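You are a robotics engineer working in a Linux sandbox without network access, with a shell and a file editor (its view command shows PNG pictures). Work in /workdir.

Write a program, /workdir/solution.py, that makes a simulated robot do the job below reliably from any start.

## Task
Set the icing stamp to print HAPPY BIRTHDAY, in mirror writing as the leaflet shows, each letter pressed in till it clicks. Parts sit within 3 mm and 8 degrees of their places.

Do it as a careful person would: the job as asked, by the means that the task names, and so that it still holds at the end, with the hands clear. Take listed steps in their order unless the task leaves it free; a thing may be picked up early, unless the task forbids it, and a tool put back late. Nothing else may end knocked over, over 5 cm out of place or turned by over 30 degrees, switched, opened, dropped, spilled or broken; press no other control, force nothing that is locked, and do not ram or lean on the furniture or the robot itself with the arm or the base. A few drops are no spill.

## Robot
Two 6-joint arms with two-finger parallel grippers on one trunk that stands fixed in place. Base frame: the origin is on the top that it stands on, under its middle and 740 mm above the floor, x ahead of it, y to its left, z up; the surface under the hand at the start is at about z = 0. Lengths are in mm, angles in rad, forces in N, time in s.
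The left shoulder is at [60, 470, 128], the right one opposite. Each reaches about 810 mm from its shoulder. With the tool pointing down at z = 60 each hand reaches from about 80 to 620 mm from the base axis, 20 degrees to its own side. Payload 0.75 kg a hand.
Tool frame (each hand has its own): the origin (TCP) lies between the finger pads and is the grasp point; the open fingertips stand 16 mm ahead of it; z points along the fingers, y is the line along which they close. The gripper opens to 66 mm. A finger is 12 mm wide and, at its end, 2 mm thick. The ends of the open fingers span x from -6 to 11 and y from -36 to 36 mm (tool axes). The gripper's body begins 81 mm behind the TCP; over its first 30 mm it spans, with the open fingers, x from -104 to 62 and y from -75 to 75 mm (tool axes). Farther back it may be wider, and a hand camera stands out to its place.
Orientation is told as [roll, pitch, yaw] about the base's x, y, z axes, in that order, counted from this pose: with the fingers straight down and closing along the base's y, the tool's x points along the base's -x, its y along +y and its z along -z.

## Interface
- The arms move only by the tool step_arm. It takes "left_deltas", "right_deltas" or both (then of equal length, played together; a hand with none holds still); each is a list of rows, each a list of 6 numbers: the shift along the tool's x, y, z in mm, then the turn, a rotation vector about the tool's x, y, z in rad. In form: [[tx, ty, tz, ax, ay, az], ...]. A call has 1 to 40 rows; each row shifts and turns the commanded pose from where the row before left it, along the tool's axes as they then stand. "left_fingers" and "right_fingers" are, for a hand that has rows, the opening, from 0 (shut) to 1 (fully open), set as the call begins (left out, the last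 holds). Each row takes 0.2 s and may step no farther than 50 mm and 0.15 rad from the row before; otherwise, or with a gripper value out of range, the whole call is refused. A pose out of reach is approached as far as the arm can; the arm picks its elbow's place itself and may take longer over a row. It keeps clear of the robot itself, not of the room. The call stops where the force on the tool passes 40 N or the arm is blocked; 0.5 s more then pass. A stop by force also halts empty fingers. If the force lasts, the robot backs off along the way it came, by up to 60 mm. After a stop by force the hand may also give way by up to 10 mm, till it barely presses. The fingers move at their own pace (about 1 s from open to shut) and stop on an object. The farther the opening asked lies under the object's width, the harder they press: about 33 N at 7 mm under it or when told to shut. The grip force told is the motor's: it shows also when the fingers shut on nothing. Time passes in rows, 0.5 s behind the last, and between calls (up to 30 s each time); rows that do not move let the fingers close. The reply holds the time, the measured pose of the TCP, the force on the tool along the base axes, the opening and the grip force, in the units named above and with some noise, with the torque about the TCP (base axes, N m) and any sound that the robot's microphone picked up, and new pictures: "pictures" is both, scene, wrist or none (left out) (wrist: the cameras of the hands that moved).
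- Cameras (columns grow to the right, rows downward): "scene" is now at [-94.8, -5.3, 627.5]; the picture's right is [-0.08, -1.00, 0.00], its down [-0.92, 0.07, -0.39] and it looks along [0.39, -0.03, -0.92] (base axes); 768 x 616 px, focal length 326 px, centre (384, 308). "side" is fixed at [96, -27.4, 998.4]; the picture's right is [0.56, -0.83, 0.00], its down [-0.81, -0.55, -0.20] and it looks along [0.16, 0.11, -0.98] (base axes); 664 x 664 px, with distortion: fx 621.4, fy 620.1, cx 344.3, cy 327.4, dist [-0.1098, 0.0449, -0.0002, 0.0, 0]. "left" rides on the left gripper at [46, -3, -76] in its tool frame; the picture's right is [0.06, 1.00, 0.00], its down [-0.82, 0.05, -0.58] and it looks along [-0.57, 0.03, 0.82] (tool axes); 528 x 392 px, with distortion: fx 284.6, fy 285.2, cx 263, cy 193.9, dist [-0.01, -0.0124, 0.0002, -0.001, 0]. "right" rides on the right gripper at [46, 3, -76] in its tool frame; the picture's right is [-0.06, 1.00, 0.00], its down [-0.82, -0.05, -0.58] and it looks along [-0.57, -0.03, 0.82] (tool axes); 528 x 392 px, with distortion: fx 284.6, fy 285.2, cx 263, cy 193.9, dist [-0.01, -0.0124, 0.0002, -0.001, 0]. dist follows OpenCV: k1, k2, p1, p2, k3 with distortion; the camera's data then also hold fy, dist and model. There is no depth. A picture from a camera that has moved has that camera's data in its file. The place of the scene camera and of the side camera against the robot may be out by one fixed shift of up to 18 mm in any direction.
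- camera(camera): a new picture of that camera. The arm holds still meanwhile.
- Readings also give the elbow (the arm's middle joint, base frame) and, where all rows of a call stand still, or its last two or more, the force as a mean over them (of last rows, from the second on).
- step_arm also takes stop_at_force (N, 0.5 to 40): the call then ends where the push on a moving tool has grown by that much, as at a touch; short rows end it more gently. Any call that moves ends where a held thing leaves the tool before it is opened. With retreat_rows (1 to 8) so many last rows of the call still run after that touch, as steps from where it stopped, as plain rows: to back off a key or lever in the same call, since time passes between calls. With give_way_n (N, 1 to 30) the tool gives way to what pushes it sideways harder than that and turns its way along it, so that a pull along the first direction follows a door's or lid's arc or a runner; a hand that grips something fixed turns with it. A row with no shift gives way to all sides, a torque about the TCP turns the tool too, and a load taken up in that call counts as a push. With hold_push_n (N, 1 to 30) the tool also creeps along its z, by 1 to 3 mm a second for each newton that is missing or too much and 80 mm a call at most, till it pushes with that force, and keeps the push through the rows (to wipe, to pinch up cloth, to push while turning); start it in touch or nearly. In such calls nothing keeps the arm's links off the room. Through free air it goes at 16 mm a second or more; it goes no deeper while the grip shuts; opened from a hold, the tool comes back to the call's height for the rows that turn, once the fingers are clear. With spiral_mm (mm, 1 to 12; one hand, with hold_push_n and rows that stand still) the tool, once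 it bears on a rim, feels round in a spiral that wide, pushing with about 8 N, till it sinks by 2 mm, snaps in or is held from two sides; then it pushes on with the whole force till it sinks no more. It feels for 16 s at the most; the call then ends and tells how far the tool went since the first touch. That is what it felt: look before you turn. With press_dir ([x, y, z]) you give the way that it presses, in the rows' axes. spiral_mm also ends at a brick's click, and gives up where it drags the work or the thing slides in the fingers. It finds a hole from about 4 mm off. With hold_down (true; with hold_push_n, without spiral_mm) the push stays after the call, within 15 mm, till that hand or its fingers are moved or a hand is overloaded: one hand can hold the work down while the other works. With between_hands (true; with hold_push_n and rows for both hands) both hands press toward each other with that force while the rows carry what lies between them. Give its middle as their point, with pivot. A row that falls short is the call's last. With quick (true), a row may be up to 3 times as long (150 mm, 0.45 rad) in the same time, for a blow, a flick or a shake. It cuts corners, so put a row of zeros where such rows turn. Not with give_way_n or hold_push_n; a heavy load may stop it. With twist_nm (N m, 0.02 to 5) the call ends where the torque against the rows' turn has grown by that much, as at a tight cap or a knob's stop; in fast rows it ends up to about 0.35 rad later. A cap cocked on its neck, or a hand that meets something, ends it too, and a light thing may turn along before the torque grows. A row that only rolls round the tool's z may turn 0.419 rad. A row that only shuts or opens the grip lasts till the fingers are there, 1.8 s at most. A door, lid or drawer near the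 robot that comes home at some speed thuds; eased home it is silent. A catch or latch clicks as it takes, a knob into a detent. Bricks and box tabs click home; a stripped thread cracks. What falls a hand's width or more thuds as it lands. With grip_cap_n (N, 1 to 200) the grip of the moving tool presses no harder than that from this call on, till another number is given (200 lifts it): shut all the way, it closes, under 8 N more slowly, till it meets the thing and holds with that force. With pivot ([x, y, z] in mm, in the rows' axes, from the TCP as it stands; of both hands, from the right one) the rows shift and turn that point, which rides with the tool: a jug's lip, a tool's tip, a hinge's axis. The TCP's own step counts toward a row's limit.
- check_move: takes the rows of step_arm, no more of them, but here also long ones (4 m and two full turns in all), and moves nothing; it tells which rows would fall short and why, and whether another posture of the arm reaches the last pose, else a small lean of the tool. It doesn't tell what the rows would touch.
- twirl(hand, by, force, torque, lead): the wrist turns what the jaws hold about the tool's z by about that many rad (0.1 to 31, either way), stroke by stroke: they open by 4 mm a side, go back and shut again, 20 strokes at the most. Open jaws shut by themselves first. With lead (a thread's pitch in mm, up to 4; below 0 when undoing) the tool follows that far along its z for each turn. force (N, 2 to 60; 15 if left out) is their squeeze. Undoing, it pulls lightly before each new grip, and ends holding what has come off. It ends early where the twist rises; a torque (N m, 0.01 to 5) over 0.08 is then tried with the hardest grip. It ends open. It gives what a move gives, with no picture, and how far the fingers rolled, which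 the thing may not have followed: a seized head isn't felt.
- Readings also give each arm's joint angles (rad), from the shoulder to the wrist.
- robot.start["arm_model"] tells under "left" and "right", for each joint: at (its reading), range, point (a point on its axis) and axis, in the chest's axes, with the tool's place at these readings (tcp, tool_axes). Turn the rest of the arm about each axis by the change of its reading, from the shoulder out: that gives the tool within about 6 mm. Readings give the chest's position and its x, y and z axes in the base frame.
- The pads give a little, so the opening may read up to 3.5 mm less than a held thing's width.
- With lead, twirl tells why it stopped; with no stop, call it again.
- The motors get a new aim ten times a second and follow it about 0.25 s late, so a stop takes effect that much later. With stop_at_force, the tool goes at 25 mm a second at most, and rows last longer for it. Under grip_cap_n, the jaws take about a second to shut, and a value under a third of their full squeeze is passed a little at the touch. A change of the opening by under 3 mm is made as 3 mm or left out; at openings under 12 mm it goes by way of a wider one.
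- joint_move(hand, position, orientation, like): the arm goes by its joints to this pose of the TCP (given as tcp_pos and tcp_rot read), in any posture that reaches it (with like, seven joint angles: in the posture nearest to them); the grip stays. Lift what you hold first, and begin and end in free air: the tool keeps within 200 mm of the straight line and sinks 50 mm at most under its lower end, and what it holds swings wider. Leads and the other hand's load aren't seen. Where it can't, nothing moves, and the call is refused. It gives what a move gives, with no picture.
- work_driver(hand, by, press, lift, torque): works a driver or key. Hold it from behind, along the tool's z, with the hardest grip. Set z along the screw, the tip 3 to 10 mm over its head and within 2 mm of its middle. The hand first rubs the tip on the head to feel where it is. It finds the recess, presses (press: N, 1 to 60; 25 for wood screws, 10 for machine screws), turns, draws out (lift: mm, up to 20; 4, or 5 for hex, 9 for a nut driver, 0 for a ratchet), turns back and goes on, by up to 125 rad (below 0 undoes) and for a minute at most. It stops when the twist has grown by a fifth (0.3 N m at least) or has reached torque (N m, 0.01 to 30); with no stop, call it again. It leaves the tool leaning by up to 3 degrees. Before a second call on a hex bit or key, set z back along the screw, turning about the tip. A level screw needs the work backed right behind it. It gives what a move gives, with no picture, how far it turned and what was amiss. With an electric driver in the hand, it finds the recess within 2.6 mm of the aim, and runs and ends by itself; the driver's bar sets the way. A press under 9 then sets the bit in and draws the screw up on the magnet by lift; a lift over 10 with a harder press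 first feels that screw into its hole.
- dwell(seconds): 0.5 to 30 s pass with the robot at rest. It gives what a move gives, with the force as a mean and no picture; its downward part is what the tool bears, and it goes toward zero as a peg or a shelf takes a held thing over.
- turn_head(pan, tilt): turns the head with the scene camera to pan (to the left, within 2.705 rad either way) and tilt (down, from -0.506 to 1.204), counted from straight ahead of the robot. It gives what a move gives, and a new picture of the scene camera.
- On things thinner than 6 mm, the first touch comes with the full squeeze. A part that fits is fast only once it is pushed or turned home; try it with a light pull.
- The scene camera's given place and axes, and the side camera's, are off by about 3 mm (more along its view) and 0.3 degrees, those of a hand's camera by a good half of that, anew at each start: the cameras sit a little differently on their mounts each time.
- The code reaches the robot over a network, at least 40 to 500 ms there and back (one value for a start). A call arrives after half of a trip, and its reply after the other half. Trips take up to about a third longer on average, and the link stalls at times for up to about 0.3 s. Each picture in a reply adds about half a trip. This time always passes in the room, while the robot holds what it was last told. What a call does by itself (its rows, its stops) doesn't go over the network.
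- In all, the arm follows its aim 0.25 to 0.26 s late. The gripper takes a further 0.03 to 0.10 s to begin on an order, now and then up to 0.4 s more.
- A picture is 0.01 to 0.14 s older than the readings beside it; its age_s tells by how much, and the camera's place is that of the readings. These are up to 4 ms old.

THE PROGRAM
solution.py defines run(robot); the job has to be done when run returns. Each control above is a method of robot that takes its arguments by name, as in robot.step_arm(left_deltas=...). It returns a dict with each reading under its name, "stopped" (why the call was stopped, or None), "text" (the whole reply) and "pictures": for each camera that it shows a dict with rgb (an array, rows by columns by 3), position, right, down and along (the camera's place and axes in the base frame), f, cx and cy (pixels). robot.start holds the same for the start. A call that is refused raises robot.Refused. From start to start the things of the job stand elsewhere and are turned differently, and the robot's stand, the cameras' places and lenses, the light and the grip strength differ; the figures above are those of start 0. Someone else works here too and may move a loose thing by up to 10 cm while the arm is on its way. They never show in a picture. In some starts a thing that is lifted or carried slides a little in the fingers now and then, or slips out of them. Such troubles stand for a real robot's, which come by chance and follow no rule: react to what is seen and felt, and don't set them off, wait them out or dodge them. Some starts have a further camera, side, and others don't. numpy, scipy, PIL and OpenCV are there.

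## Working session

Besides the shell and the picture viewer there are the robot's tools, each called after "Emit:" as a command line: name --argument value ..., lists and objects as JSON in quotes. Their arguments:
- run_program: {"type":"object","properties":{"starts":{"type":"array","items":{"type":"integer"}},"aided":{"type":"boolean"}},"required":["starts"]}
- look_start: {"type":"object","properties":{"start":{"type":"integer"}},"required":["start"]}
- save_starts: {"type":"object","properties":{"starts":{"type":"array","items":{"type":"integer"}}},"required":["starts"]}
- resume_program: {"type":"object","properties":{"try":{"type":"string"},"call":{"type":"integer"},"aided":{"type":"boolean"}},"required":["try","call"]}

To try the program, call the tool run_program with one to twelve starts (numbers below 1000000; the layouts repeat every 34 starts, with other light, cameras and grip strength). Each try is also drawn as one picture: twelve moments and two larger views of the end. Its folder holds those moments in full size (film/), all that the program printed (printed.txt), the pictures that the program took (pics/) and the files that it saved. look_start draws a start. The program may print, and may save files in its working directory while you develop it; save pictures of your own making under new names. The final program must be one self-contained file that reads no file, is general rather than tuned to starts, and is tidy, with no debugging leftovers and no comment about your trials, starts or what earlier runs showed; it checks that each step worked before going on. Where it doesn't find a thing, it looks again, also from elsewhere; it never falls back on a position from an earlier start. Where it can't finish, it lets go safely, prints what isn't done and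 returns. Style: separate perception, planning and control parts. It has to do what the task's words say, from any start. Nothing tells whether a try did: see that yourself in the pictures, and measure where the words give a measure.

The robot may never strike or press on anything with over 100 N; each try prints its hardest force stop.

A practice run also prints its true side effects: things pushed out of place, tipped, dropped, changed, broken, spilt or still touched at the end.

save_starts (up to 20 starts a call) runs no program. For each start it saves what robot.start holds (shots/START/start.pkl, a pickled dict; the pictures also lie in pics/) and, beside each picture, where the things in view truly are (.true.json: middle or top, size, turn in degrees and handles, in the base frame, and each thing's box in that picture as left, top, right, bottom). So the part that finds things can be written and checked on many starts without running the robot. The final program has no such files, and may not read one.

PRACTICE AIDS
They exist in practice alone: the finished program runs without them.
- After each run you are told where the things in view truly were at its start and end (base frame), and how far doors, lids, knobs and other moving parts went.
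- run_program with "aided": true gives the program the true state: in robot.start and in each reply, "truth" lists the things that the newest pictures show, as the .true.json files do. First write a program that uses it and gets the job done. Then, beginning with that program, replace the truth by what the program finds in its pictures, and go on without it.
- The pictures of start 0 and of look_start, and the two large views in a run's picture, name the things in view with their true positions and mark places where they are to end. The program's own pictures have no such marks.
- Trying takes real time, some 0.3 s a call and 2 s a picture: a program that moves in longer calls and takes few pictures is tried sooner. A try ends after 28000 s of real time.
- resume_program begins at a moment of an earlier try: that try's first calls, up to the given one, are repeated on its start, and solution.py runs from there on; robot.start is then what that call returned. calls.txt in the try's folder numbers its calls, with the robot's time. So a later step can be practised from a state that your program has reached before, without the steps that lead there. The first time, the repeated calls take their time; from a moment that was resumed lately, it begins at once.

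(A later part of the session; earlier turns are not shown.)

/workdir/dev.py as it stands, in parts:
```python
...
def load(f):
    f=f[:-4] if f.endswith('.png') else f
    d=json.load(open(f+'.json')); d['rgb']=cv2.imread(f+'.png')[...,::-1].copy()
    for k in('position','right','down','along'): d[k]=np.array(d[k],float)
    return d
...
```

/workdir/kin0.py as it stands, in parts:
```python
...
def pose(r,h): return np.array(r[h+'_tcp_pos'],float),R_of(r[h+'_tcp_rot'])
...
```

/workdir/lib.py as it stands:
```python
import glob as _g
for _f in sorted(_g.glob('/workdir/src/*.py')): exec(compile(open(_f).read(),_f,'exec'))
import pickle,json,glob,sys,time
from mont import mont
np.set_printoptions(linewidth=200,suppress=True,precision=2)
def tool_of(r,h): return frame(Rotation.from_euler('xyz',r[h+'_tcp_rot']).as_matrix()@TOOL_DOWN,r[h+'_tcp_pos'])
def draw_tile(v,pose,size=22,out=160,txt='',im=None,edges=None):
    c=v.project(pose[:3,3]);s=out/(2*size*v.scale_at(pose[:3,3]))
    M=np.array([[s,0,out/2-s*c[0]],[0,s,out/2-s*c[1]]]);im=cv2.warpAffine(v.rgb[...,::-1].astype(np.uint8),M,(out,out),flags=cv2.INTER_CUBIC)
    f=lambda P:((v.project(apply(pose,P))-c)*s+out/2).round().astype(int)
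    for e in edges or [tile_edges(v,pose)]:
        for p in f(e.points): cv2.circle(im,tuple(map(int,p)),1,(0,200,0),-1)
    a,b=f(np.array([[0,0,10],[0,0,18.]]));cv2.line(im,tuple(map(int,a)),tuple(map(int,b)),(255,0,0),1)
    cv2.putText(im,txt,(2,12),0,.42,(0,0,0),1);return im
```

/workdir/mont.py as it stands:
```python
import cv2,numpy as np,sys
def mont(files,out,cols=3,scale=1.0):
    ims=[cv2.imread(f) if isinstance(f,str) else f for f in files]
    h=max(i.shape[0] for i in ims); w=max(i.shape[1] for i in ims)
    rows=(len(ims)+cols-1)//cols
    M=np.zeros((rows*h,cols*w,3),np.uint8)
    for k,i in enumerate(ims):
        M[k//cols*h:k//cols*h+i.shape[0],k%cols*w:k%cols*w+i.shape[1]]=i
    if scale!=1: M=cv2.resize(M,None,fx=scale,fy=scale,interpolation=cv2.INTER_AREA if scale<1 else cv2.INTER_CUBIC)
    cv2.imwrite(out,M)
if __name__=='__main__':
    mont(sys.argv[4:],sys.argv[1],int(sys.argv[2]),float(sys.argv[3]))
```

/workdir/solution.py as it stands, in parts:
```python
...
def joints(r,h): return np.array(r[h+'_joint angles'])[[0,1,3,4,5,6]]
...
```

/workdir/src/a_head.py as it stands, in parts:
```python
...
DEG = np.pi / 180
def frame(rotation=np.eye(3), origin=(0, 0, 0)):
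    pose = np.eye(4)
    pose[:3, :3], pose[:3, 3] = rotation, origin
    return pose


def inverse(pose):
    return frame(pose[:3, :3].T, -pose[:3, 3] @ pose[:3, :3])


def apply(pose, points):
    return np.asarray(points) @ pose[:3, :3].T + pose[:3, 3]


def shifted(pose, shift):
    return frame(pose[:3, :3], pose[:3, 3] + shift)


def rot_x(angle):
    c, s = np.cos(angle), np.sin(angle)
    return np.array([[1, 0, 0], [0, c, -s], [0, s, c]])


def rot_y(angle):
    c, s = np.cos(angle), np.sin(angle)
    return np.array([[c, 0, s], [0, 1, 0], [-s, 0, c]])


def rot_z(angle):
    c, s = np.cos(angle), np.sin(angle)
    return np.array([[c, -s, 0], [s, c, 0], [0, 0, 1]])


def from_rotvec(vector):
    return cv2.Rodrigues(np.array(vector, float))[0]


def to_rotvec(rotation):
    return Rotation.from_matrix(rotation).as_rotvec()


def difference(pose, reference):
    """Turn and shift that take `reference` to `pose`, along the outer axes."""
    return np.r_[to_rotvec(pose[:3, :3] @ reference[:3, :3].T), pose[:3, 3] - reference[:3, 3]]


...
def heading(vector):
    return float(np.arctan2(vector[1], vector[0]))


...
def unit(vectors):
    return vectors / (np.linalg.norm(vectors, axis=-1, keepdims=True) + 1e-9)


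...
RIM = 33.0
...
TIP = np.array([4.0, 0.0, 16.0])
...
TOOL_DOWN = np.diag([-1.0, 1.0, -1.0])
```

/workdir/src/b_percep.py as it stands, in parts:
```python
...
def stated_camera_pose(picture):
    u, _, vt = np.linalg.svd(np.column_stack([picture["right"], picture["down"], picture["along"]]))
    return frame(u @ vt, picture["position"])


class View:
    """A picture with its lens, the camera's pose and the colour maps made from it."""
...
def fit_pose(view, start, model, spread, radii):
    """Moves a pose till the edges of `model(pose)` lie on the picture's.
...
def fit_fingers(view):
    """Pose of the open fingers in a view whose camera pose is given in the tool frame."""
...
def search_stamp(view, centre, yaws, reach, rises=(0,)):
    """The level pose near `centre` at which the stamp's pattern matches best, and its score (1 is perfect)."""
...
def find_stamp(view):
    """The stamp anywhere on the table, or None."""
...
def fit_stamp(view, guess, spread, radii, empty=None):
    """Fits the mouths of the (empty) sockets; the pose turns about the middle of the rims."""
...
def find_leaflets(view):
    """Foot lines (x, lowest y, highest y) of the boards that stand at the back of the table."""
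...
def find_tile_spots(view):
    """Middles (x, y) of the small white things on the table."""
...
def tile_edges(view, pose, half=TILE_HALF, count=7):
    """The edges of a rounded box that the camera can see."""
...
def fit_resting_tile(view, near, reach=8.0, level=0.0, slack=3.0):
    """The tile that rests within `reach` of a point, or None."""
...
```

```bash
cd /workdir && cat >> src/a_head.py <<'EOF'

class Linkage:
    """Closed-form kinematics of one arm: waist, shoulder, elbow, forearm roll, wrist pitch, wrist roll."""
    UPPER_ARM, CRANK = float(np.hypot(59.55, 300)), float(np.arctan2(59.55, 300))
    FOREARM, HAND = 300.0, 199.8
    FLANGE = np.array([[0.0, 0, 1], [0, 1, 0], [-1, 0, 0]])
    REACH = 597.0
    LOW = np.array([-2.2, -1.68, 0.3, -2.0, 0.25, -2.93])
    HIGH = np.array([2.2, 1.12, 2.95, 2.0, 2.11, 2.93])

    def __init__(self, side):
        self.shoulder = np.array([60.0, 470.0 if side == "left" else -470.0, 128.0])

    def chain(self, angles):
        """The elbow's and the wrist's places and the tool's pose."""
        waist = rot_z(angles[0])
        elbow = self.shoulder + waist @ rot_y(angles[1] + self.CRANK) @ Z * self.UPPER_ARM
        forearm = waist @ rot_y(angles[1] + angles[2] - np.pi / 2)
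        wrist = elbow + forearm[:, 0] * self.FOREARM
        rotation = forearm @ rot_x(angles[3]) @ rot_y(angles[4]) @ rot_x(angles[5]) @ self.FLANGE
        return elbow, wrist, frame(rotation, wrist + rotation[:, 2] * self.HAND)

    def tool(self, angles):
        return self.chain(angles)[2]

    def wrist_from_shoulder(self, pose):
        return pose[:3, 3] - pose[:3, 2] * self.HAND - self.shoulder

    def solve(self, pose):
        """Joint angles for a tool pose, with the elbow up; limits are not heeded."""
        wrist = self.wrist_from_shoulder(pose)
        a, b, span = self.UPPER_ARM, self.FOREARM, np.linalg.norm(wrist)
        at_shoulder = np.arccos(np.clip((a * a + span * span - b * b) / (2 * a * span), -1, 1))
        at_elbow = np.arccos(np.clip((a * a + b * b - span * span) / (2 * a * b), -1, 1))
        waist = heading(wrist)
        shoulder = np.arctan2(np.hypot(*wrist[:2]), wrist[2]) - at_shoulder - self.CRANK
        elbow = np.pi - at_elbow + self.CRANK
        m = (rot_z(waist) @ rot_y(shoulder + elbow - np.pi / 2)).T @ pose[:3, :3] @ self.FLANGE.T
        return np.array([waist, shoulder, elbow, np.arctan2(m[1, 0], -m[2, 0]),
                         np.arccos(np.clip(m[0, 0], -1, 1)), np.arctan2(m[0, 1], m[0, 2])])

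    def reaches(self, pose):
        """Whether a pose lies well inside the arm's reach and its joints' limits."""
        if np.linalg.norm(self.wrist_from_shoulder(pose)) > self.REACH + 1e-3:
            return False
        angles = self.solve(pose)
        return bool((angles > self.LOW).all() and (angles < self.HIGH).all())

    def drawn_in(self, pose):
        """A pose, moved level toward the shoulder as far as it is out of reach."""
        wrist = self.wrist_from_shoulder(pose)
        excess = np.hypot(*wrist[:2]) - np.sqrt(max(self.REACH ** 2 - wrist[2] ** 2, 0))
        return shifted(pose, -max(excess, 0) * unit(wrist * [1, 1, 0]))


def hand_points(opening):
    """Points on the gripper's surface in the tool frame: the fingers' and the body's."""
    rises = [0, 4, 8, 12, 16, 23, 30, 38, 46, 56, 66, 77]
    known = [0, 16, 46, 56, 88]
    fingers = []
    for rise in rises:
        back, front = np.interp(rise, known, [-1.1, -8.2, -21, -26, -26]), np.interp(rise, known, [9.1, 12.1, 25, 30, 30])
        inner, outer = np.interp(rise, known, [0, 1, 3, 4, 4]), np.interp(rise, known, [2, 8, 21, 23, 24])
        for x, y, side in product(np.linspace(back, front, 3), (inner, outer), (-1, 1)):
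            fingers.append([x, side * (opening / 2 + y), TIP[2] - rise])
    rail = product((-20, 20), np.linspace(-75, 75, 13), (-72, -97))
    camera = product((33, 46, 62), (-12, 0, 12), (-70, -92))
    outline = [(-35, -84), (-50, -84), (-66, -85), (-82, -86), (-100, -87), (-105, -100), (-110, -113), (-100, -140)]
    bracket = [(x, y, z) for x, z in outline for y in np.linspace(-29, 29, 5)]
    return np.array(fingers), np.array([*rail, *camera, *bracket], float)

EOF
cat > src/c_calib.py <<'EOF'
# ---- The arms' own errors ---------------------------------------------------
class Calibration:
    """The constant errors of one arm's joint readings, learnt from its pictures of the stamp."""
    JOINT_SPREAD = 3 * DEG
    PICTURE_SPREAD = np.array([0.7 * DEG, 0.7 * DEG, 0.25 * DEG, 0.5, 0.5, 0.7])

    def __init__(self, linkage):
        self.linkage = linkage
        self.offsets = np.zeros(6)
        self.sights = []

    def tool(self, angles):
        return self.linkage.tool(angles + self.offsets)

    def add(self, angles, fit):
        seen = inverse(self.tool(angles)) @ fit.pose @ frame(origin=RIM * Z)
        covariance = fit.covariance + np.diag(self.PICTURE_SPREAD ** 2)
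        self.sights.append((angles, seen, np.linalg.inv(np.linalg.cholesky(covariance))))

    def solve(self, stamp, spread):
        """Updates the offsets and returns the stamp's pose, known beforehand within `spread` (x, y, yaw)."""
        def placed(change):
            return frame(rot_z(change[2]) @ stamp[:3, :3], stamp[:3, 3] + [*change[:2], 0])

        def residuals(unknown):
            rims = placed(unknown[6:]) @ frame(origin=RIM * Z)
            misses = [weight @ difference(self.linkage.tool(angles + unknown[:6]) @ seen, rims)
                      for angles, seen, weight in self.sights]
            return np.concatenate([*misses, unknown[:6] / self.JOINT_SPREAD, unknown[6:] / spread])

        result = least_squares(residuals, np.r_[self.offsets, 0, 0, 0], loss="soft_l1", f_scale=2,
                               x_scale=[0.01] * 6 + [3, 3, 0.01])
        self.offsets = result.x[:6]
        return placed(result.x[6:])


EOF
cat > src/d_plan.py <<'EOF'
# =============================================================================
# Planning
# =============================================================================
@dataclass
class Solid:
    """A box, or a cylinder about its z."""
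    pose: np.ndarray
    half: tuple
    round: bool = False


def pillar(x, y, radius, height):
    return Solid(frame(origin=(x, y, 0)), (radius, radius, height), True)


def leaflet_solids(x, low, high):
    """The leaning board over a foot line, and the prop behind it."""
    middle, half = (low + high) / 2, (high - low) / 2 - 4
    board = frame(rot_y(26 * DEG), (x, middle, 0)) @ frame(origin=(30, 0, 150))
    return [Solid(board, (30, half, 150)), Solid(frame(origin=(x + 150, middle, 0)), (50, half, 265))]


ROBOT_SOLIDS = [pillar(0, 0, 44, 22), Solid(frame(rot_y(-12 * DEG)), (30, 30, 700), True),
                *(pillar(60, y, radius, height) for y in (-470, 470) for radius, height in ((112, 25), (85, 190)))]


class Room:
    """What the hand has to keep clear of."""

    def __init__(self, solids):
        self.axes = np.array([solid.pose[:3, :3] for solid in solids])
        self.middles = np.array([solid.pose[:3, 3] for solid in solids])
        self.halves = np.array([solid.half for solid in solids], float)
        self.round = np.array([solid.round for solid in solids])

    def distances(self, points):
        local = abs((points[None] - self.middles[:, None]) @ self.axes)
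        local[self.round, :, 0] = np.hypot(local[self.round, :, 0], local[self.round, :, 1])
        local[self.round, :, 1] = 0
        excess = local - self.halves[:, None]
        return (np.linalg.norm(np.maximum(excess, 0), axis=2) + np.minimum(excess.max(2), 0)).min(0)


def hand_at(tip, yaw, tilt=0.0):
    """The tool pose with the fingers' ends at a point, the camera opposite `yaw` and lowered by `tilt`."""
    rotation = rot_z(yaw) @ rot_y(-tilt) @ TOOL_DOWN
    return frame(rotation, np.asarray(tip, float) - rotation @ TIP)


def backed(pose, length):
    """A tool pose drawn back from its work, halfway between straight up and along the fingers."""
    return shifted(pose, length * unit(Z - pose[:3, 2]))


def line(start, end, shift=30.0, turn=0.1):
    """Evenly spaced poses after `start`, up to `end`."""
    change = difference(end, start)
    count = int(np.ceil(max(np.linalg.norm(change[:3]) / turn, np.linalg.norm(change[3:]) / shift, 1)))
    return [frame(from_rotvec(change[:3] * part) @ start[:3, :3], start[:3, 3] + change[3:] * part)
            for part in np.arange(1, count + 1) / count]


class Planner:
    """Clearances and paths for one arm."""
    FINGER_MARGIN, BODY_MARGIN, LINK_RADIUS = 3.0, 7.0, 52.0
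    TRAVEL_HEIGHTS = (45.0, 80.0, 130.0, 220.0, 320.0)
    TRAVEL_MARGIN = 8.0

    def __init__(self, linkage):
        self.linkage = linkage
        self.shapes = {}

    def clearance(self, pose, opening, room, laden=False):
        """The room to spare round the arm at a pose; below zero it is too close or out of reach."""
        if not self.linkage.reaches(pose):
            return -np.inf
        if round(opening) not in self.shapes:
            self.shapes[round(opening)] = hand_points(round(opening))
        fingers, body = (apply(pose, points) for points in self.shapes[round(opening)])
        elbow, wrist, _ = self.linkage.chain(self.linkage.solve(pose))
        links = np.vstack([np.linspace(elbow, wrist, 6), apply(pose, np.outer([-130, -165, -230], Z))])
        parts = [(fingers, self.FINGER_MARGIN), (body, self.BODY_MARGIN), (links, self.LINK_RADIUS)]
        if laden:
            parts.append((apply(pose, TIP[None]), 17.0))
        margins = np.concatenate([np.full(len(points), margin) for points, margin in parts])
        gaps = room.distances(np.vstack([points for points, _ in parts])) - margins
        return float(min(gaps.min(), body[:, 2].min() - self.BODY_MARGIN))

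    def raised(self, pose, height):
        return self.linkage.drawn_in(shifted(pose, max(height - apply(pose, TIP)[2], 0) * Z))

    def swing(self, start, end):
        """Poses in which the joints turn evenly while the fingertips keep to an even arc."""
        first, last = self.linkage.solve(start), self.linkage.solve(end)
        axis = self.linkage.shoulder * [1, 1, 0]
        tips = [apply(pose, TIP) - axis for pose in (start, end)]
        polar = np.array([[heading(tip), np.hypot(*tip[:2]), tip[2]] for tip in tips])
        arc = np.linalg.norm((polar[1] - polar[0]) * [polar[:, 1].max(), 1, 1])
        count = int(np.ceil(max(arc / 28, np.linalg.norm(last - first) / 0.11, 1)))
        path = []
        for part in np.arange(1, count + 1) / count:
            rotation = self.linkage.tool(first + (last - first) * part)[:3, :3]
            azimuth, radius, height = polar[0] + (polar[1] - polar[0]) * part
            tip = axis + [radius * np.cos(azimuth), radius * np.sin(azimuth), height]
            path.append(self.linkage.drawn_in(frame(rotation, tip - rotation @ TIP)))
        return path

    def route(self, start, goal, opening, room, laden=False):
        """The lowest clear path that rises, swings over and comes down on the goal, or None."""
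        best = (-np.inf, None)
        for height in self.TRAVEL_HEIGHTS:
            first, last = self.raised(start, height), self.raised(goal, height)
            for swing in self.swings(first, last):
                spare = min(self.clearance(pose, opening, room, laden) for pose in swing)
                path = line(start, first) + swing + line(last, goal)
                if spare > self.TRAVEL_MARGIN:
                    return path
                best = max(best, (spare, path), key=lambda option: option[0])
        return best[1] if best[0] > 0 else None

    def swings(self, start, end):
        """The direct swing, then one by way of an upright hand at an easy reach."""
        yield self.swing(start, end)
        angles = (self.linkage.solve(start) + self.linkage.solve(end)) / 2
        height = max(apply(start, TIP)[2], apply(end, TIP)[2])
        tip = self.linkage.shoulder * [1, 1, 0] + rot_z(angles[0]) @ [300, 0, height]
        middle = hand_at(tip, angles[0] - angles[5])
        yield self.swing(start, middle) + self.swing(middle, end)


EOF
cat > t10.py <<'EOF'
exec(open('lib.py').read())
for s in range(34):
    st=pickle.load(open(f'shots/{s}/start.pkl','rb'));o=[]
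    for h in('left','right'):
        K=Linkage(h);P=tool_of(st,h);q=K.solve(P);r=np.array(st[h+'_joint angles'])[[0,1,3,4,5,6]];sg=-1 if h=='left' else 1
        o+=[abs(q-r*[sg,1,1,sg,1,sg]).max().round(4),K.reaches(P),P[:3,3].round()]
    if s%3==0:print(s,*o)
K=Linkage('left')
for y in(0,1,-1):print(K.solve(hand_at([360,470,50],y)))
pl=Planner(K);room=Room(ROBOT_SOLIDS+leaflet_solids(443,-60,360)+[pillar(200+i*10,100,16,23) for i in range(30)])
t=time.time()
for i in range(200):c=pl.clearance(hand_at([300,200,10],1,.7),34,room)
print(c,(time.time()-t)/200)
t=time.time();p=pl.route(hand_at([300,200,30],1,.7),hand_at([100,100,30],-2,-.6),34,room);print(len(p),time.time()-t,max(apply(x,TIP)[2] for x in p))
EOF
python t10.py; cat c1.py | head -40
```

```text
0 0.0012 True [358. 378. 265.] 0.002 False [287.   6. 214.]
3 0.0019 True [340. 479. 334.] 0.0018 True [ 395. -469.  202.]
6 0.0016 True [329. 259. 256.] 0.0191 False [351. -28. 219.]
9 0.002 True [349. 474. 326.] 0.0023 True [ 395. -469.  202.]
12 0.0029 True [357. 293. 246.] 0.0021 True [ 395. -468.  202.]
15 0.0009 True [334. 437. 254.] 0.001 True [ 395. -468.  202.]
18 0.0017 True [322. 421. 312.] 0.0035 True [ 395. -468.  202.]
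21 0.0018 True [255. 396. 345.] 0.0012 True [ 395. -468.  202.]
24 0.0018 True [293. 351. 293.] 0.0012 True [ 395. -470.  202.]
27 0.0015 True [282. 310. 340.] 0.003 True [287. -15. 215.]
30 0.0017 True [377. 280. 255.] 0.002 True [287.  -4. 214.]
33 0.0017 True [293. 299. 337.] 0.047 False [288.   7. 215.]
[ 0.   -0.02  2.17  0.    0.99  0.  ]
[ 0.01 -0.03  2.18  0.    0.99 -0.99]
[-0.01 -0.03  2.18  0.    0.99  0.99]
8.411802246679933 0.0010889160633087158
34 0.16283607482910156 130.0
def run(robot):
    t0=time.time()
    rng=np.random.default_rng(1)
    L=Arm(robot,'left');Rr=Arm(robot,'right')
    T=robot.start['truth']
    if isinstance(T,dict): T=T['things']
    st=[t for t in T if t['name']=='icing stamp'][0];c=np.array(st['centre'],float)
    print(L.ik(L.p,L.R)-joints(robot.start,'left'),Rr.ik(Rr.p,Rr.R)-joints(robot.start,'right'))
    Rr.go(Rr.p+[0,0,110],Rr.R)
    Rr.goq(Rr.ik(np.array([300,-400,330.]),ori(.3)))
    L.goq(L.ik(np.array([260,480,330.]),ori(0)),pic='scene',tag='scene')
    for A,N in((L,26),(Rr,8)):
        if A is Rr: L.goq(L.ik(np.array([260,480,330.]),ori(0)))
        n=0;tries=0
        while n<N and tries<20000:
            tries+=1
            R=ori(rng.uniform(-np.pi,np.pi),rng.uniform(-.7,.75))@rx(rng.normal()*.1)
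            d=rng.uniform(130,230) if A is L else rng.uniform(170,330)
            p=c+[*rng.normal(size=2)*25,16]-R@(np.array([46,0,-76])+d*np.array([-.35,0,.937]))
            q=A.ik(p,R)
            if q is None or (q<LO+.1).any() or (q>HI-.1).any() or q[4]<.3 or abs(q[3])>1.4: continue
            if not all(free(*x,443) for x in A.jpath(A.ik(A.p,A.R),q)): continue
            A.goq(q,pic='wrist',tag='stamp');n+=1
            print(A.h,np.round((joints(A.r,A.h)-q)*1000),A.r[A.h+'_contact_force'])
            if n in(3,9):
                for sg in(1,-1):
                    A.play(A.jpath(q,q+sg*.05*np.array([1,-1,1,1,-1,1]))+[A.fk(q+sg*.05*np.array([1,-1,1,1,-1,1]))]*2+A.jpath(q+sg*.05*np.array([1,-1,1,1,-1,1]),q),pic='wrist',tag='stamp')
                    print(A.h,'back',sg,np.round((joints(A.r,A.h)-q)*1000))
    for A in (L,Rr):
        for e in A.log: e[2].pop('truth',None)
    pickle.dump((L.log,Rr.log,T),open('log.pkl','wb'))
    print('wall',time.time()-t0)
```

```bash
cd /workdir && cat > src/f_arm.py <<'EOF'
# =============================================================================
# Control
# =============================================================================
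class Setback(Exception):
    """A step did not go as planned."""


class Arm:
    """Moves one arm to true poses, making up for the errors of its readings and the friction of its joints."""
    BAND = np.array([6.0, 12.0, 14.0, 8.0, 6.0, 12.0]) * 1e-3
    SMALLEST_TURN = 0.9e-3

    def __init__(self, robot, side):
        self.robot, self.side = robot, side
        self.linkage = Linkage(side)
        self.calibration = Calibration(self.linkage)
        self.planner = Planner(self.linkage)
        self.opening = FULL_OPENING
        self.laden = False
        self.read(robot.start)
        self.command = self.reading
        self.lead = {way: way * self.BAND for way in (-1, 1)}
        self.mount = inverse(self.reading) @ stated_camera_pose(robot.start["pictures"][side])

    # ---- Readings
    def read(self, reply):
        rotation = Rotation.from_euler("xyz", reply[f"{self.side}_tcp_rot"]).as_matrix() @ TOOL_DOWN
        self.reading = frame(rotation, reply[f"{self.side}_tcp_pos"])
        self.angles = self.linkage.solve(self.reading)
        self.width = float(reply[f"{self.side}_width"])
        self.force = np.array(reply[f"{self.side}_contact_force"], float)
        self.reply = reply

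    @property
    def pose(self):
        return self.calibration.tool(self.angles)

    @property
    def lag(self):
        """How far each joint's command lies ahead of the joint."""
        return self.linkage.solve(self.command) - self.angles

    def look(self):
        self.send([self.command], pictures="wrist")
        return View(self.reply["pictures"][self.side], self.pose @ self.mount)

    # ---- Commands
    def send(self, commands, **options):
        """Plays commanded poses; the pictures come with the last call."""
        poses = [self.command]
        for command in commands:
            poses += line(poses[-1], command, 48.0, 0.145)
        steps = [inverse(a) @ b for a, b in zip(poses, poses[1:])]
        rows = [[float(value) for value in (*step[:3, 3], *to_rotvec(step[:3, :3]))] for step in steps]
        pictures = {"pictures": options.pop("pictures")} if "pictures" in options else {}
        options[f"{self.side}_fingers"] = self.opening / FULL_OPENING
        for first in range(0, len(rows), 40):
            options[f"{self.side}_deltas"] = rows[first:first + 40]
            self.read(self.robot.step_arm(**options, **(pictures if first + 40 >= len(rows) else {})))
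            self.command = poses[min(first + 40, len(rows))]
            if self.reply["stopped"]:
                self.command = self.reading
                raise Setback(f"the {self.side} arm was stopped: {self.reply['stopped']}")

    def aim(self, pose):
        """The joint readings at which the tool truly has a pose."""
        return self.linkage.solve(pose) - self.calibration.offsets

    def travel(self, path):
        """Runs along a path, to within the play of the joints."""
        middle = (self.lead[1] + self.lead[-1]) / 2
        commands = [self.linkage.tool(self.aim(pose) + middle) for pose in path]
        self.send(commands + commands[-1:])
        lag = self.lag
        drift = lag - np.clip(lag, self.lead[-1], self.lead[1])
        self.lead = {way: lead + drift for way, lead in self.lead.items()}

    def advance(self, goal, step=8.0, **options):
        """A short straight move in which each joint's command leads it by its friction."""
        before, lag, aim = self.angles, self.lag, self.aim(goal)
        ways = np.sign(aim - before) * (abs(aim - before) > self.SMALLEST_TURN)
        lead = np.where(ways > 0, self.lead[1], self.lead[-1])
        commands = [self.linkage.tool(np.where(ways != 0, self.aim(pose) + lead, before + lag))
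                    for pose in line(self.pose, goal, step, 0.05)]
        self.send(commands + commands[-1:], **options)
        return ways, (self.angles - before) * ways > self.SMALLEST_TURN

    def settle(self, goal, shift=0.7, turn=0.4 * DEG, tries=6):
        """Moves to a nearby pose in free air and corrects till it is there, learning the joints' friction."""
        for _ in range(tries):
            miss = difference(self.pose @ frame(origin=TIP), goal @ frame(origin=TIP))
            if np.linalg.norm(miss[3:]) < shift and np.linalg.norm(miss[:3]) < turn:
                break
            ways, moved = self.advance(goal)
            lag = self.lag + ways * ~moved * 2e-3
            for way in (-1, 1):
                self.lead[way] = np.where(ways == way, lag, self.lead[way])
            for way in (-1, 1):
                band = np.clip(way * (self.lead[way] - self.lead[-way]), 0.5 * self.BAND, 3 * self.BAND)
                self.lead[-way] = np.where(ways == way, self.lead[way] - way * band, self.lead[-way])

    def go(self, goal, room):
        path = self.planner.route(self.pose, goal, self.opening, room, self.laden)
        if path is None:
            raise Setback(f"the {self.side} arm has no clear path")
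        self.travel(path)

    def set_fingers(self, opening):
        self.opening = opening
        self.send([self.command] * 5)


EOF
cat > build.py <<'EOF'
import glob,sys
parts=sorted(glob.glob('/workdir/src/*.py'))+sys.argv[1:]
open('/workdir/solution.py','w').write(''.join(open(p).read() for p in parts).rstrip()+'\n')
EOF
cat > e1.py <<'EOF'
import pickle,time
np.set_printoptions(linewidth=200,suppress=True,precision=2)
LOG=[]
def note(tag,arm,**k):
    r={a:b for a,b in arm.reply.items() if a!='truth'}
    LOG.append(dict(tag=tag,side=arm.side,reply=r,pose=arm.pose,mount=arm.mount,angles=arm.angles,**k))
_adv=Arm.advance
STEPS=[]
def adv(self,goal,*a,**k):
    b=self.angles;l=self.lag;out=_adv(self,goal,*a,**k)
    STEPS.append((self.aim(goal),b,l,self.angles,self.lag,difference(self.pose@frame(origin=TIP),goal@frame(origin=TIP))));return out
Arm.advance=adv
def tip_of(p): return apply(p,TIP)
def stamp_views(arm,stamp,room,count):
    centre=apply(stamp,RIM*Z);az=heading(centre-arm.linkage.shoulder)
    opts=[]
    for yaw,tilt in product(np.arange(-150,151,30)*DEG,np.array([-30,0,30])*DEG):
        R=hand_at((0,0,0),az+yaw,tilt)[:3,:3]
        for d in (100,150,220):
            P=frame(R,centre-R@[-0.25*d+10,0,d])
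            if tip_of(P)[2]>85 and arm.planner.clearance(P,66,room)>25: opts.append(P);break
    qs=np.array([arm.linkage.solve(p) for p in opts]);ch=[int(np.argmin([abs(q[5])+3*(1+p[2,2]) for q,p in zip(qs,opts)]))]
    while len(ch)<min(count,len(opts)):
        d=np.linalg.norm((qs[:,None]-qs[ch][None])*[3,3,3,2,2,.7],axis=2).min(1);ch.append(int(d.argmax()))
    return [opts[ch[0]]]+[opts[i] for i in sorted(ch[1:],key=lambda i:qs[i][5])]
def run(robot):
    try: main(robot)
    finally: pickle.dump((LOG,STEPS),open('log.pkl','wb'))
def main(robot):
    T=robot.start['truth']
    if isinstance(T,dict): T=T['things']
    ts=[t for t in T if t['name']=='icing stamp'][0]
    L,R=Arm(robot,'left'),Arm(robot,'right')
    fixed=ROBOT_SOLIDS+[Solid(frame(origin=(350,-480,0)),(110,110,205)),Solid(frame(origin=(350,-400,0)),(250,220,28))]
    room=Room(fixed+leaflet_solids(443,-60,410))
    R.travel(line(R.pose,R.planner.raised(R.pose,300)));R.go(hand_at((290,-420,320),.2),room)
    L.go(hand_at((250,490,320),0),room)
    pic=robot.turn_head(pan=0.4,tilt=1.05)['pictures']['scene'];v=View(pic,stated_camera_pose(pic))
    S=fit_stamp(v,find_stamp(v),[.004,.004,.02,5,5,8],(2,1.5,1.5)).pose
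    S0=S;S=frame(rot_z(heading(S[:3,0])),[*S[:2,3],0]);prior=S
    f=fit_fingers(View(L.look() and L.reply['pictures']['left'],L.mount));L.mount=inverse(f.pose)@L.mount;print('fingers',f.pose[:3,3],f.matched)
    for k,P in enumerate(stamp_views(L,S,room,10)):
        L.go(P,room);w=L.look()
        g=S
        if k<3:
            sc,g=search_stamp(w,S[:2,3],heading(S[:3,0])+np.arange(-10,10.1,1.5)*DEG,40,(-16,-8,0,8,16))
        f=fit_stamp(w,g,[.08,.08,.08,10,10,10],(5,4,3,2,1.5));note('stamp',L)
        if f.matched>60:
            L.calibration.add(L.angles,f);S=L.calibration.solve(prior,np.array([12,12,.4*DEG]))
        print(k,f.matched,f.expected,difference(f.pose@frame(origin=RIM*Z),S@frame(origin=RIM*Z))*[57.3,57.3,57.3,1,1,1],L.calibration.offsets/DEG)
    print('stamp',S[:3,3],heading(S[:3,0])/DEG,ts['centre'],ts['yaw'])
    v.pose[:3,3]+=S[:3,3]-S0[:3,3]
    leaf=find_leaflets(v);spots=[q for q in find_tile_spots(v) if q[1]<560 and q[0]<600 and q[1]>-200 and (q[0]<min(l[0] for l in leaf)-10) and (abs(apply(inverse(S),[*q,0])[:2])>STAMP_HALF+8).any()]
    print(leaf,len(spots))
    fixed=fixed+sum((leaflet_solids(*l) for l in leaf),[])+[Solid(S,(*STAMP_HALF,RIM))]
    solids={i:pillar(*q,17,23) for i,q in enumerate(spots)}
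    def roomof(skip): return Room(fixed+[s for i,s in solids.items() if i!=skip])
    done=0
    for i,q in enumerate(spots):
        t=min((t for t in T if 'tile' in t['name']),key=lambda t:np.linalg.norm(t['centre'][:2]-q));name=t['name'][0].upper()
        if np.linalg.norm(t['centre'][:2]-q)>20: continue
        rm=roomof(None);az=heading(q-L.linkage.shoulder[:2])
        opts=[hand_at((*q,62),az+y*DEG) for y in(0,45,-45,90,-90,135,-135)];opts=[p for p in opts if L.planner.clearance(p,66,rm)>8]
        if not opts: continue
        L.opening=66;L.go(opts[0],rm);w=L.look();s=fit_resting_tile(w,np.r_[q,12]);note('look',L,name=name,sight=s and s.pose)
        print('--',name,q,s and (s.pose[:3,3],s.pose[:3,2],round(s.share,2),s.sure),t['centre'])
        if s is None or not s.sure or s.pose[2,2]>.5: continue
        c=s.pose[:3,3].copy();c[2]=8;n=s.pose[:3,2];yaw=heading(-n);rm=roomof(i)
        G=hand_at(c,yaw,45*DEG);H=backed(G,28)
        if min(L.planner.clearance(p,36,rm) for p in(G,H))<0: print('no tilt');continue
        best=None
        for dx,dy,dyaw in product(range(-60,61,30),range(-60,61,30),range(0,360,45)):
            p=np.r_[c[:2]+[dx,dy],11.5];D=hand_at(p,dyaw*DEG,-37*DEG);U=hand_at(p,dyaw*DEG)
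            k=min(L.planner.clearance(D,36,rm),L.planner.clearance(backed(D,28),36,rm),L.planner.clearance(U,36,rm),rm.distances(p[None])[0]-30,12)-.001*np.hypot(dx,dy)
            if best is None or k>best[0]: best=(k,D,p,dyaw*DEG)
        if best[0]<0: continue
        L.opening=36;L.go(H,roomof(None));L.settle(H,1.5,DEG);w=L.look()
        f=fit_pose(w,s.pose,lambda p:[tile_edges(w,p)],[DEG,DEG,.06,3,3,2],(6,4,3,2));note('tilt',L,name=name,sight=f.pose)
        print('tilt',f.pose[:3,3],f.matched,f.expected)
        G=hand_at(f.pose[:3,3],heading(-f.pose[:3,2]),45*DEG);L.settle(backed(G,14),1,DEG);L.settle(G,1.2,DEG,2);L.set_fingers(0);L.laden=True
        print('grip',L.width,L.reply['left_grasp_force'])
        L.travel(line(L.pose,backed(G,28)));w=L.look();note('held',L,name=name,sight=inverse(G)@f.pose)
        _,D,p,dyaw=best;L.go(backed(D,25),rm);L.settle(backed(D,10),1,DEG);L.settle(D,1,DEG,2);L.look();note('down',L,name=name);L.set_fingers(36);L.laden=False
        L.travel(line(L.pose,backed(D,30)));solids[i]=pillar(*p[:2],14,23)
        L.go(hand_at(p+[0,0,32],dyaw),roomof(None));w=L.look();s=fit_resting_tile(w,p);note('up',L,name=name,sight=s and s.pose)
        print('up',s and (s.pose[:3,3]-p,s.pose[:3,2],round(s.share,2),s.sure))
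    L.go(hand_at((250,490,320),0),roomof(None))
EOF
python build.py e1.py && python -c "import solution"
```

```text
(no output)
```

Emit:
run_program --starts '[10,13]' --aided true

```text
start 10: the program crashed; ended at 239 s after 118 calls; force stops 0; side effects: none; picture: runs/007_start10/film.png
truly, at the start (base frame, mm): icing stamp middle [255.0, 163.0, 17.0], turned -92.0 degrees; h-letter tile middle [336.0, 175.0, 8.0], turned 77.0 degrees; a-letter tile middle [173.0, 223.0, 8.0], turned -125.0 degrees; p-letter tile middle [332.0, 65.0, 8.0], turned -26.0 degrees; p-letter tile middle [354.0, 252.0, 8.0], turned -10.0 degrees; y-letter tile middle [121.0, -65.0, 8.0], turned -117.0 degrees; b-letter tile middle [252.0, 298.0, 8.0], turned -178.0 degrees; i-letter tile middle [282.0, -139.0, 8.0], turned 18.0 degrees; r-letter tile middle [60.0, 283.0, 8.0], turned -36.0 degrees; t-letter tile middle [355.0, 302.0, 8.0], turned -22.0 degrees; h-letter tile middle [73.0, 139.0, 8.0], turned 142.0 degrees; d-letter tile middle [134.0, 124.0, 8.0], turned -92.0 degrees; a-letter tile middle [144.0, 308.0, 8.0], turned 39.0 degrees; y-letter tile middle [89.0, 8.0, 8.0], turned -110.0 degrees; leaflet middle [539.0, -460.0, 133.0], turned -90.0 degrees; roller handle middle [285.0, -460.0, 103.0], turned -90.0 degrees
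truly, at the end (base frame, mm): icing stamp middle [255.0, 163.0, 17.0], turned -92.0 degrees; h-letter tile middle [336.0, 175.0, 8.0], turned 77.0 degrees; a-letter tile middle [144.0, 225.0, 11.0], turned -177.0 degrees; p-letter tile middle [332.0, 65.0, 8.0], turned -26.0 degrees; p-letter tile middle [383.0, 247.0, 11.0], turned -90.0 degrees; y-letter tile middle [121.0, -65.0, 8.0], turned -117.0 degrees; b-letter tile middle [252.0, 298.0, 8.0], turned -178.0 degrees; i-letter tile middle [282.0, -139.0, 8.0], turned 18.0 degrees; r-letter tile middle [60.0, 283.0, 8.0], turned -36.0 degrees; t-letter tile middle [355.0, 302.0, 8.0], turned -22.0 degrees; h-letter tile middle [73.0, 139.0, 8.0], turned 142.0 degrees; d-letter tile middle [134.0, 124.0, 8.0], turned -92.0 degrees; a-letter tile middle [144.0, 308.0, 8.0], turned 39.0 degrees; y-letter tile middle [89.0, 10.0, 11.0], turned -1.0 degrees; e-letter tile middle [238.0, 354.0, 11.0], turned 85.0 degrees; roller handle middle [285.0, -460.0, 103.0], turned -90.0 degrees
p.float64(-520.0), np.float64(-360.0)), (454.0, np.float64(-318.0), np.float64(-250.0)), (454.0, np.float64(-58.0), np.float64(370.0))] 16
-- Y [131.87 -65.93] (array([131.15, -63.73,  13.  ]), array([ 0.79,  0.61, -0.04]), 0.71, True) [121.0, -65.0, 8.0]
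no tilt
-- Y [99.24  7.34] (array([97.45,  8.13,  8.43]), array([ 0.72,  0.7 , -0.01]), 0.7, True) [89.0, 8.0, 8.0]
tilt [97.13  7.42  7.9 ] 47 47
grip 19.0 30.5
up (array([ 0.92,  2.46, -0.38]), array([-0.  ,  0.01,  1.  ]), 1.0, True)
-- P [343.04  65.93] (array([341.56,  66.14,   8.21]), array([ 0.3 ,  0.95, -0.01]), 0.84, True) [332.0, 65.0, 8.0]
no tilt
-- D [144.43 125.77] (array([143.04, 126.84,   9.52]), array([-0.02, -1.  , -0.  ]), 0.82, True) [134.0, 124.0, 8.0]
no tilt
-- H [ 81.34 140.27] (array([ 81.05, 141.31,   9.86]), array([ 0.79, -0.61,  0.01]), 0.88, True) [73.0, 139.0, 8.0]
no tilt
-- H [347.17 177.38] (array([345.19, 177.49,   9.31]), array([-0.21, -0.98,  0.02]), 0.9, True) [336.0, 175.0, 8.0]
no tilt
-- A [183.05 224.46] (array([182.48, 226.2 ,  13.77]), array([-0.82,  0.57, -0.01]), 0.83, True) [173.0, 223.0, 8.0]
tilt [185.13 223.39  11.07] 29 47
grip 19.0 30.8
up (array([ 1.05,  0.49, -0.08]), array([-0.01, -0.  ,  1.  ]), 0.98, True)
-- P [364.21 253.21] (array([362.99, 252.71,   9.54]), array([ 0.  ,  1.  , -0.02]), 0.9, True) [354.0, 252.0, 8.0]
tilt [363.66 251.53   8.26] 43 43
grip 19.0 31.1
up (array([-0.24, -3.34, -0.15]), array([-0.  , -0.01,  1.  ]), 0.98, True)
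Traceback (most recent call last):
  File "solution.py", line 908, in run
    try: main(robot)
         ~~~~^^^^^^^
  File "solution.py", line 946, in main
    L.opening=66;L.go(opts[0],rm);w=L.look();s=fit_resting_tile(w,np.r_[q,12]);note('look',L,name=name,sight=s and s.pose)
                 ~~~~^^^^^^^^^^^^
  File "solution.py", line 875, in go
    self.travel(path)
    ~~~~~~~~~~~^^^^^^
  File "solution.py", line 842, in travel
    self.send(commands + commands[-1:])
    ~~~~~~~~~^^^^^^^^^^^^^^^^^^^^^^^^^^
  File "solution.py", line 832, in send
    raise Setback(f"the {self.side} arm was stopped: {self.reply['stopped']}")
<run_path>.Setback: the left arm was stopped: stopped in row 19 (left hand): the arm was blocked (upper arm on something outside); the commanded pose is now the measured one

start 13: the program ran to its end; ended at 237 s after 107 calls; force stops 0; side effects: none; picture: runs/007_start13/film.png
truly, at the start (base frame, mm): icing stamp middle [297.0, 84.0, 17.0], turned -178.0 degrees; h-letter tile middle [422.0, 458.0, 8.0], turned -140.0 degrees; a-letter tile middle [253.0, 342.0, 8.0], turned 135.0 degrees; p-letter tile middle [486.0, -134.0, 8.0], turned 106.0 degrees; p-letter tile middle [336.0, 299.0, 8.0], turned -101.0 degrees; y-letter tile middle [163.0, -53.0, 8.0], turned -55.0 degrees; b-letter tile middle [335.0, 239.0, 8.0], turned 72.0 degrees; i-letter tile middle [384.0, -167.0, 8.0], turned 166.0 degrees; r-letter tile middle [489.0, 305.0, 8.0], turned -45.0 degrees; t-letter tile middle [246.0, 458.0, 8.0], turned -124.0 degrees; h-letter tile middle [226.0, -108.0, 8.0], turned -64.0 degrees; d-letter tile middle [293.0, 406.0, 8.0], turned -151.0 degrees; a-letter tile middle [430.0, 214.0, 8.0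], turned 69.0 degrees; y-letter tile middle [480.0, -43.0, 8.0], turned 49.0 degrees; roller handle middle [385.0, -460.0, 103.0], turned -90.0 degrees; zigzag ring middle [356.0, -588.0, 5.0], turned 90.0 degrees
truly, at the end (base frame, mm): icing stamp middle [297.0, 84.0, 17.0], turned -178.0 degrees; h-letter tile middle [422.0, 458.0, 8.0], turned -140.0 degrees; a-letter tile middle [254.0, 343.0, 11.0], turned 45.0 degrees; p-letter tile middle [486.0, -134.0, 8.0], turned 106.0 degrees; p-letter tile middle [301.0, 298.0, 11.0], turned -135.0 degrees; y-letter tile middle [163.0, -53.0, 8.0], turned -55.0 degrees; b-letter tile middle [335.0, 239.0, 8.0], turned 72.0 degrees; i-letter tile middle [384.0, -167.0, 8.0], turned 166.0 degrees; r-letter tile middle [489.0, 305.0, 8.0], turned -45.0 degrees; t-letter tile middle [246.0, 458.0, 8.0], turned -124.0 degrees; h-letter tile middle [226.0, -108.0, 8.0], turned -64.0 degrees; d-letter tile middle [293.0, 405.0, 11.0], turned -135.0 degrees; a-letter tile middle [430.0, 214.0, 8.0], turned 69.0 degrees; y-letter tile middle [480.0, -43.0, 8.0], turned 49.0 degrees; roller handle middle [385.0, -460.0, 103.0], turned -90.0 degrees; spacer ring middle [279.0, -335.0, 5.0], turned 127.0 degrees
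-0.61] [-0.18  0.09 -0.3  -1.14  0.31 -2.54]
1 183 260 [ 0.3  -1.43  0.27 -3.   -1.2   2.98] [ 0.72  0.05 -0.2  -2.15 -0.07 -1.34]
2 149 212 [-1.13  0.41 -0.33 -2.25 -1.76 -0.76] [ 0.97 -0.1   0.01 -1.97 -0.38 -1.2 ]
3 196 249 [-0.18 -0.17 -0.03  2.26 -1.02  1.12] [ 0.82 -0.25  0.25 -2.23 -0.37 -1.31]
4 200 247 [-1.39  0.15  0.03  1.77  1.01  0.23] [ 0.6  -0.28  0.31 -2.23 -0.39 -1.58]
5 142 247 [-0.6   0.75 -0.3  -1.6   0.    0.52] [ 0.81 -0.21  0.22 -2.21 -0.3  -1.36]
6 197 240 [-2.05 -0.26  0.1  -0.55 -0.19  0.7 ] [ 0.92 -0.18  0.19 -2.22 -0.29 -1.21]
7 176 246 [-0.32 -0.23 -0.02  0.93  0.91 -0.5 ] [ 0.82 -0.18  0.18 -2.27 -0.25 -1.32]
8 182 255 [-1.24  0.67  0.09 -0.59 -0.81 -0.74] [ 0.98 -0.21  0.21 -2.26 -0.29 -1.12]
9 203 231 [-0.21  0.04 -0.3   0.41  0.25 -0.5 ] [ 0.95 -0.24  0.25 -2.27 -0.31 -1.19]
stamp [298.39  81.99   0.  ] -177.67908736448905 [297.0, 84.0, 17.0] -178.0
[(548.0, np.float64(-520.0), np.float64(-368.0)), (548.0, np.float64(-324.0), np.float64(-256.0)), (548.0, np.float64(-56.0), np.float64(374.0))] 16
-- Y [164.67 -56.4 ] (array([164.26, -54.7 ,   7.96]), array([-0.17,  0.99, -0.  ]), 0.83, True) [163.0, -53.0, 8.0]
no tilt
-- A [432.61 213.97] (array([429.16, 213.92,   8.55]), array([ 0.93, -0.36,  0.01]), 0.86, True) [430.0, 214.0, 8.0]
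no tilt
-- B [337.81 237.67] (array([335.33, 237.23,   8.71]), array([ 0.28,  0.96, -0.01]), 0.86, True) [335.0, 239.0, 8.0]
no tilt
-- P [338.06 298.41] (array([335.  , 298.85,  11.99]), array([ 1.  , -0.04,  0.02]), 0.96, True) [336.0, 299.0, 8.0]
tilt [332.73 297.91   7.  ] 35 45
grip 18.9 31.4
up (array([-3.68, -1.76, -1.13]), array([ 0.  , -0.02,  1.  ]), 1.0, True)
-- R [491.7  305.24] (array([488.26, 305.15,   9.56]), array([ 0.96, -0.26,  0.01]), 0.88, True) [489.0, 305.0, 8.0]
no tilt
-- A [254.36 340.98] (array([253.33, 340.39,   9.55]), array([0.71, 0.7 , 0.01]), 0.86, True) [253.0, 342.0, 8.0]
tilt [252.5  339.02   6.9 ] 36 43
grip 18.9 31.8
up (array([ 1.6 ,  1.39, -1.27]), array([ 0.  , -0.01,  1.  ]), 1.0, True)
-- D [295.32 405.82] (array([292.96, 405.36,   9.21]), array([-0.87, -0.49, -0.02]), 0.76, True) [293.0, 406.0, 8.0]
tilt [294.8  405.41   7.22] 49 49
grip 18.9 31.1
up (array([ 1.  , -1.03, -1.31]), array([ 0.  , -0.02,  1.  ]), 0.92, True)
-- T [246.36 457.88] (array([244.89, 457.1 ,   8.95]), array([ 0.81,  0.58, -0.03]), 0.98, False) [246.0, 458.0, 8.0]
-- H [423.   458.04] (array([420.86, 457.75,  10.11]), array([ 0.75,  0.66, -0.03]), 1.0, False) [422.0, 458.0, 8.0]
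```

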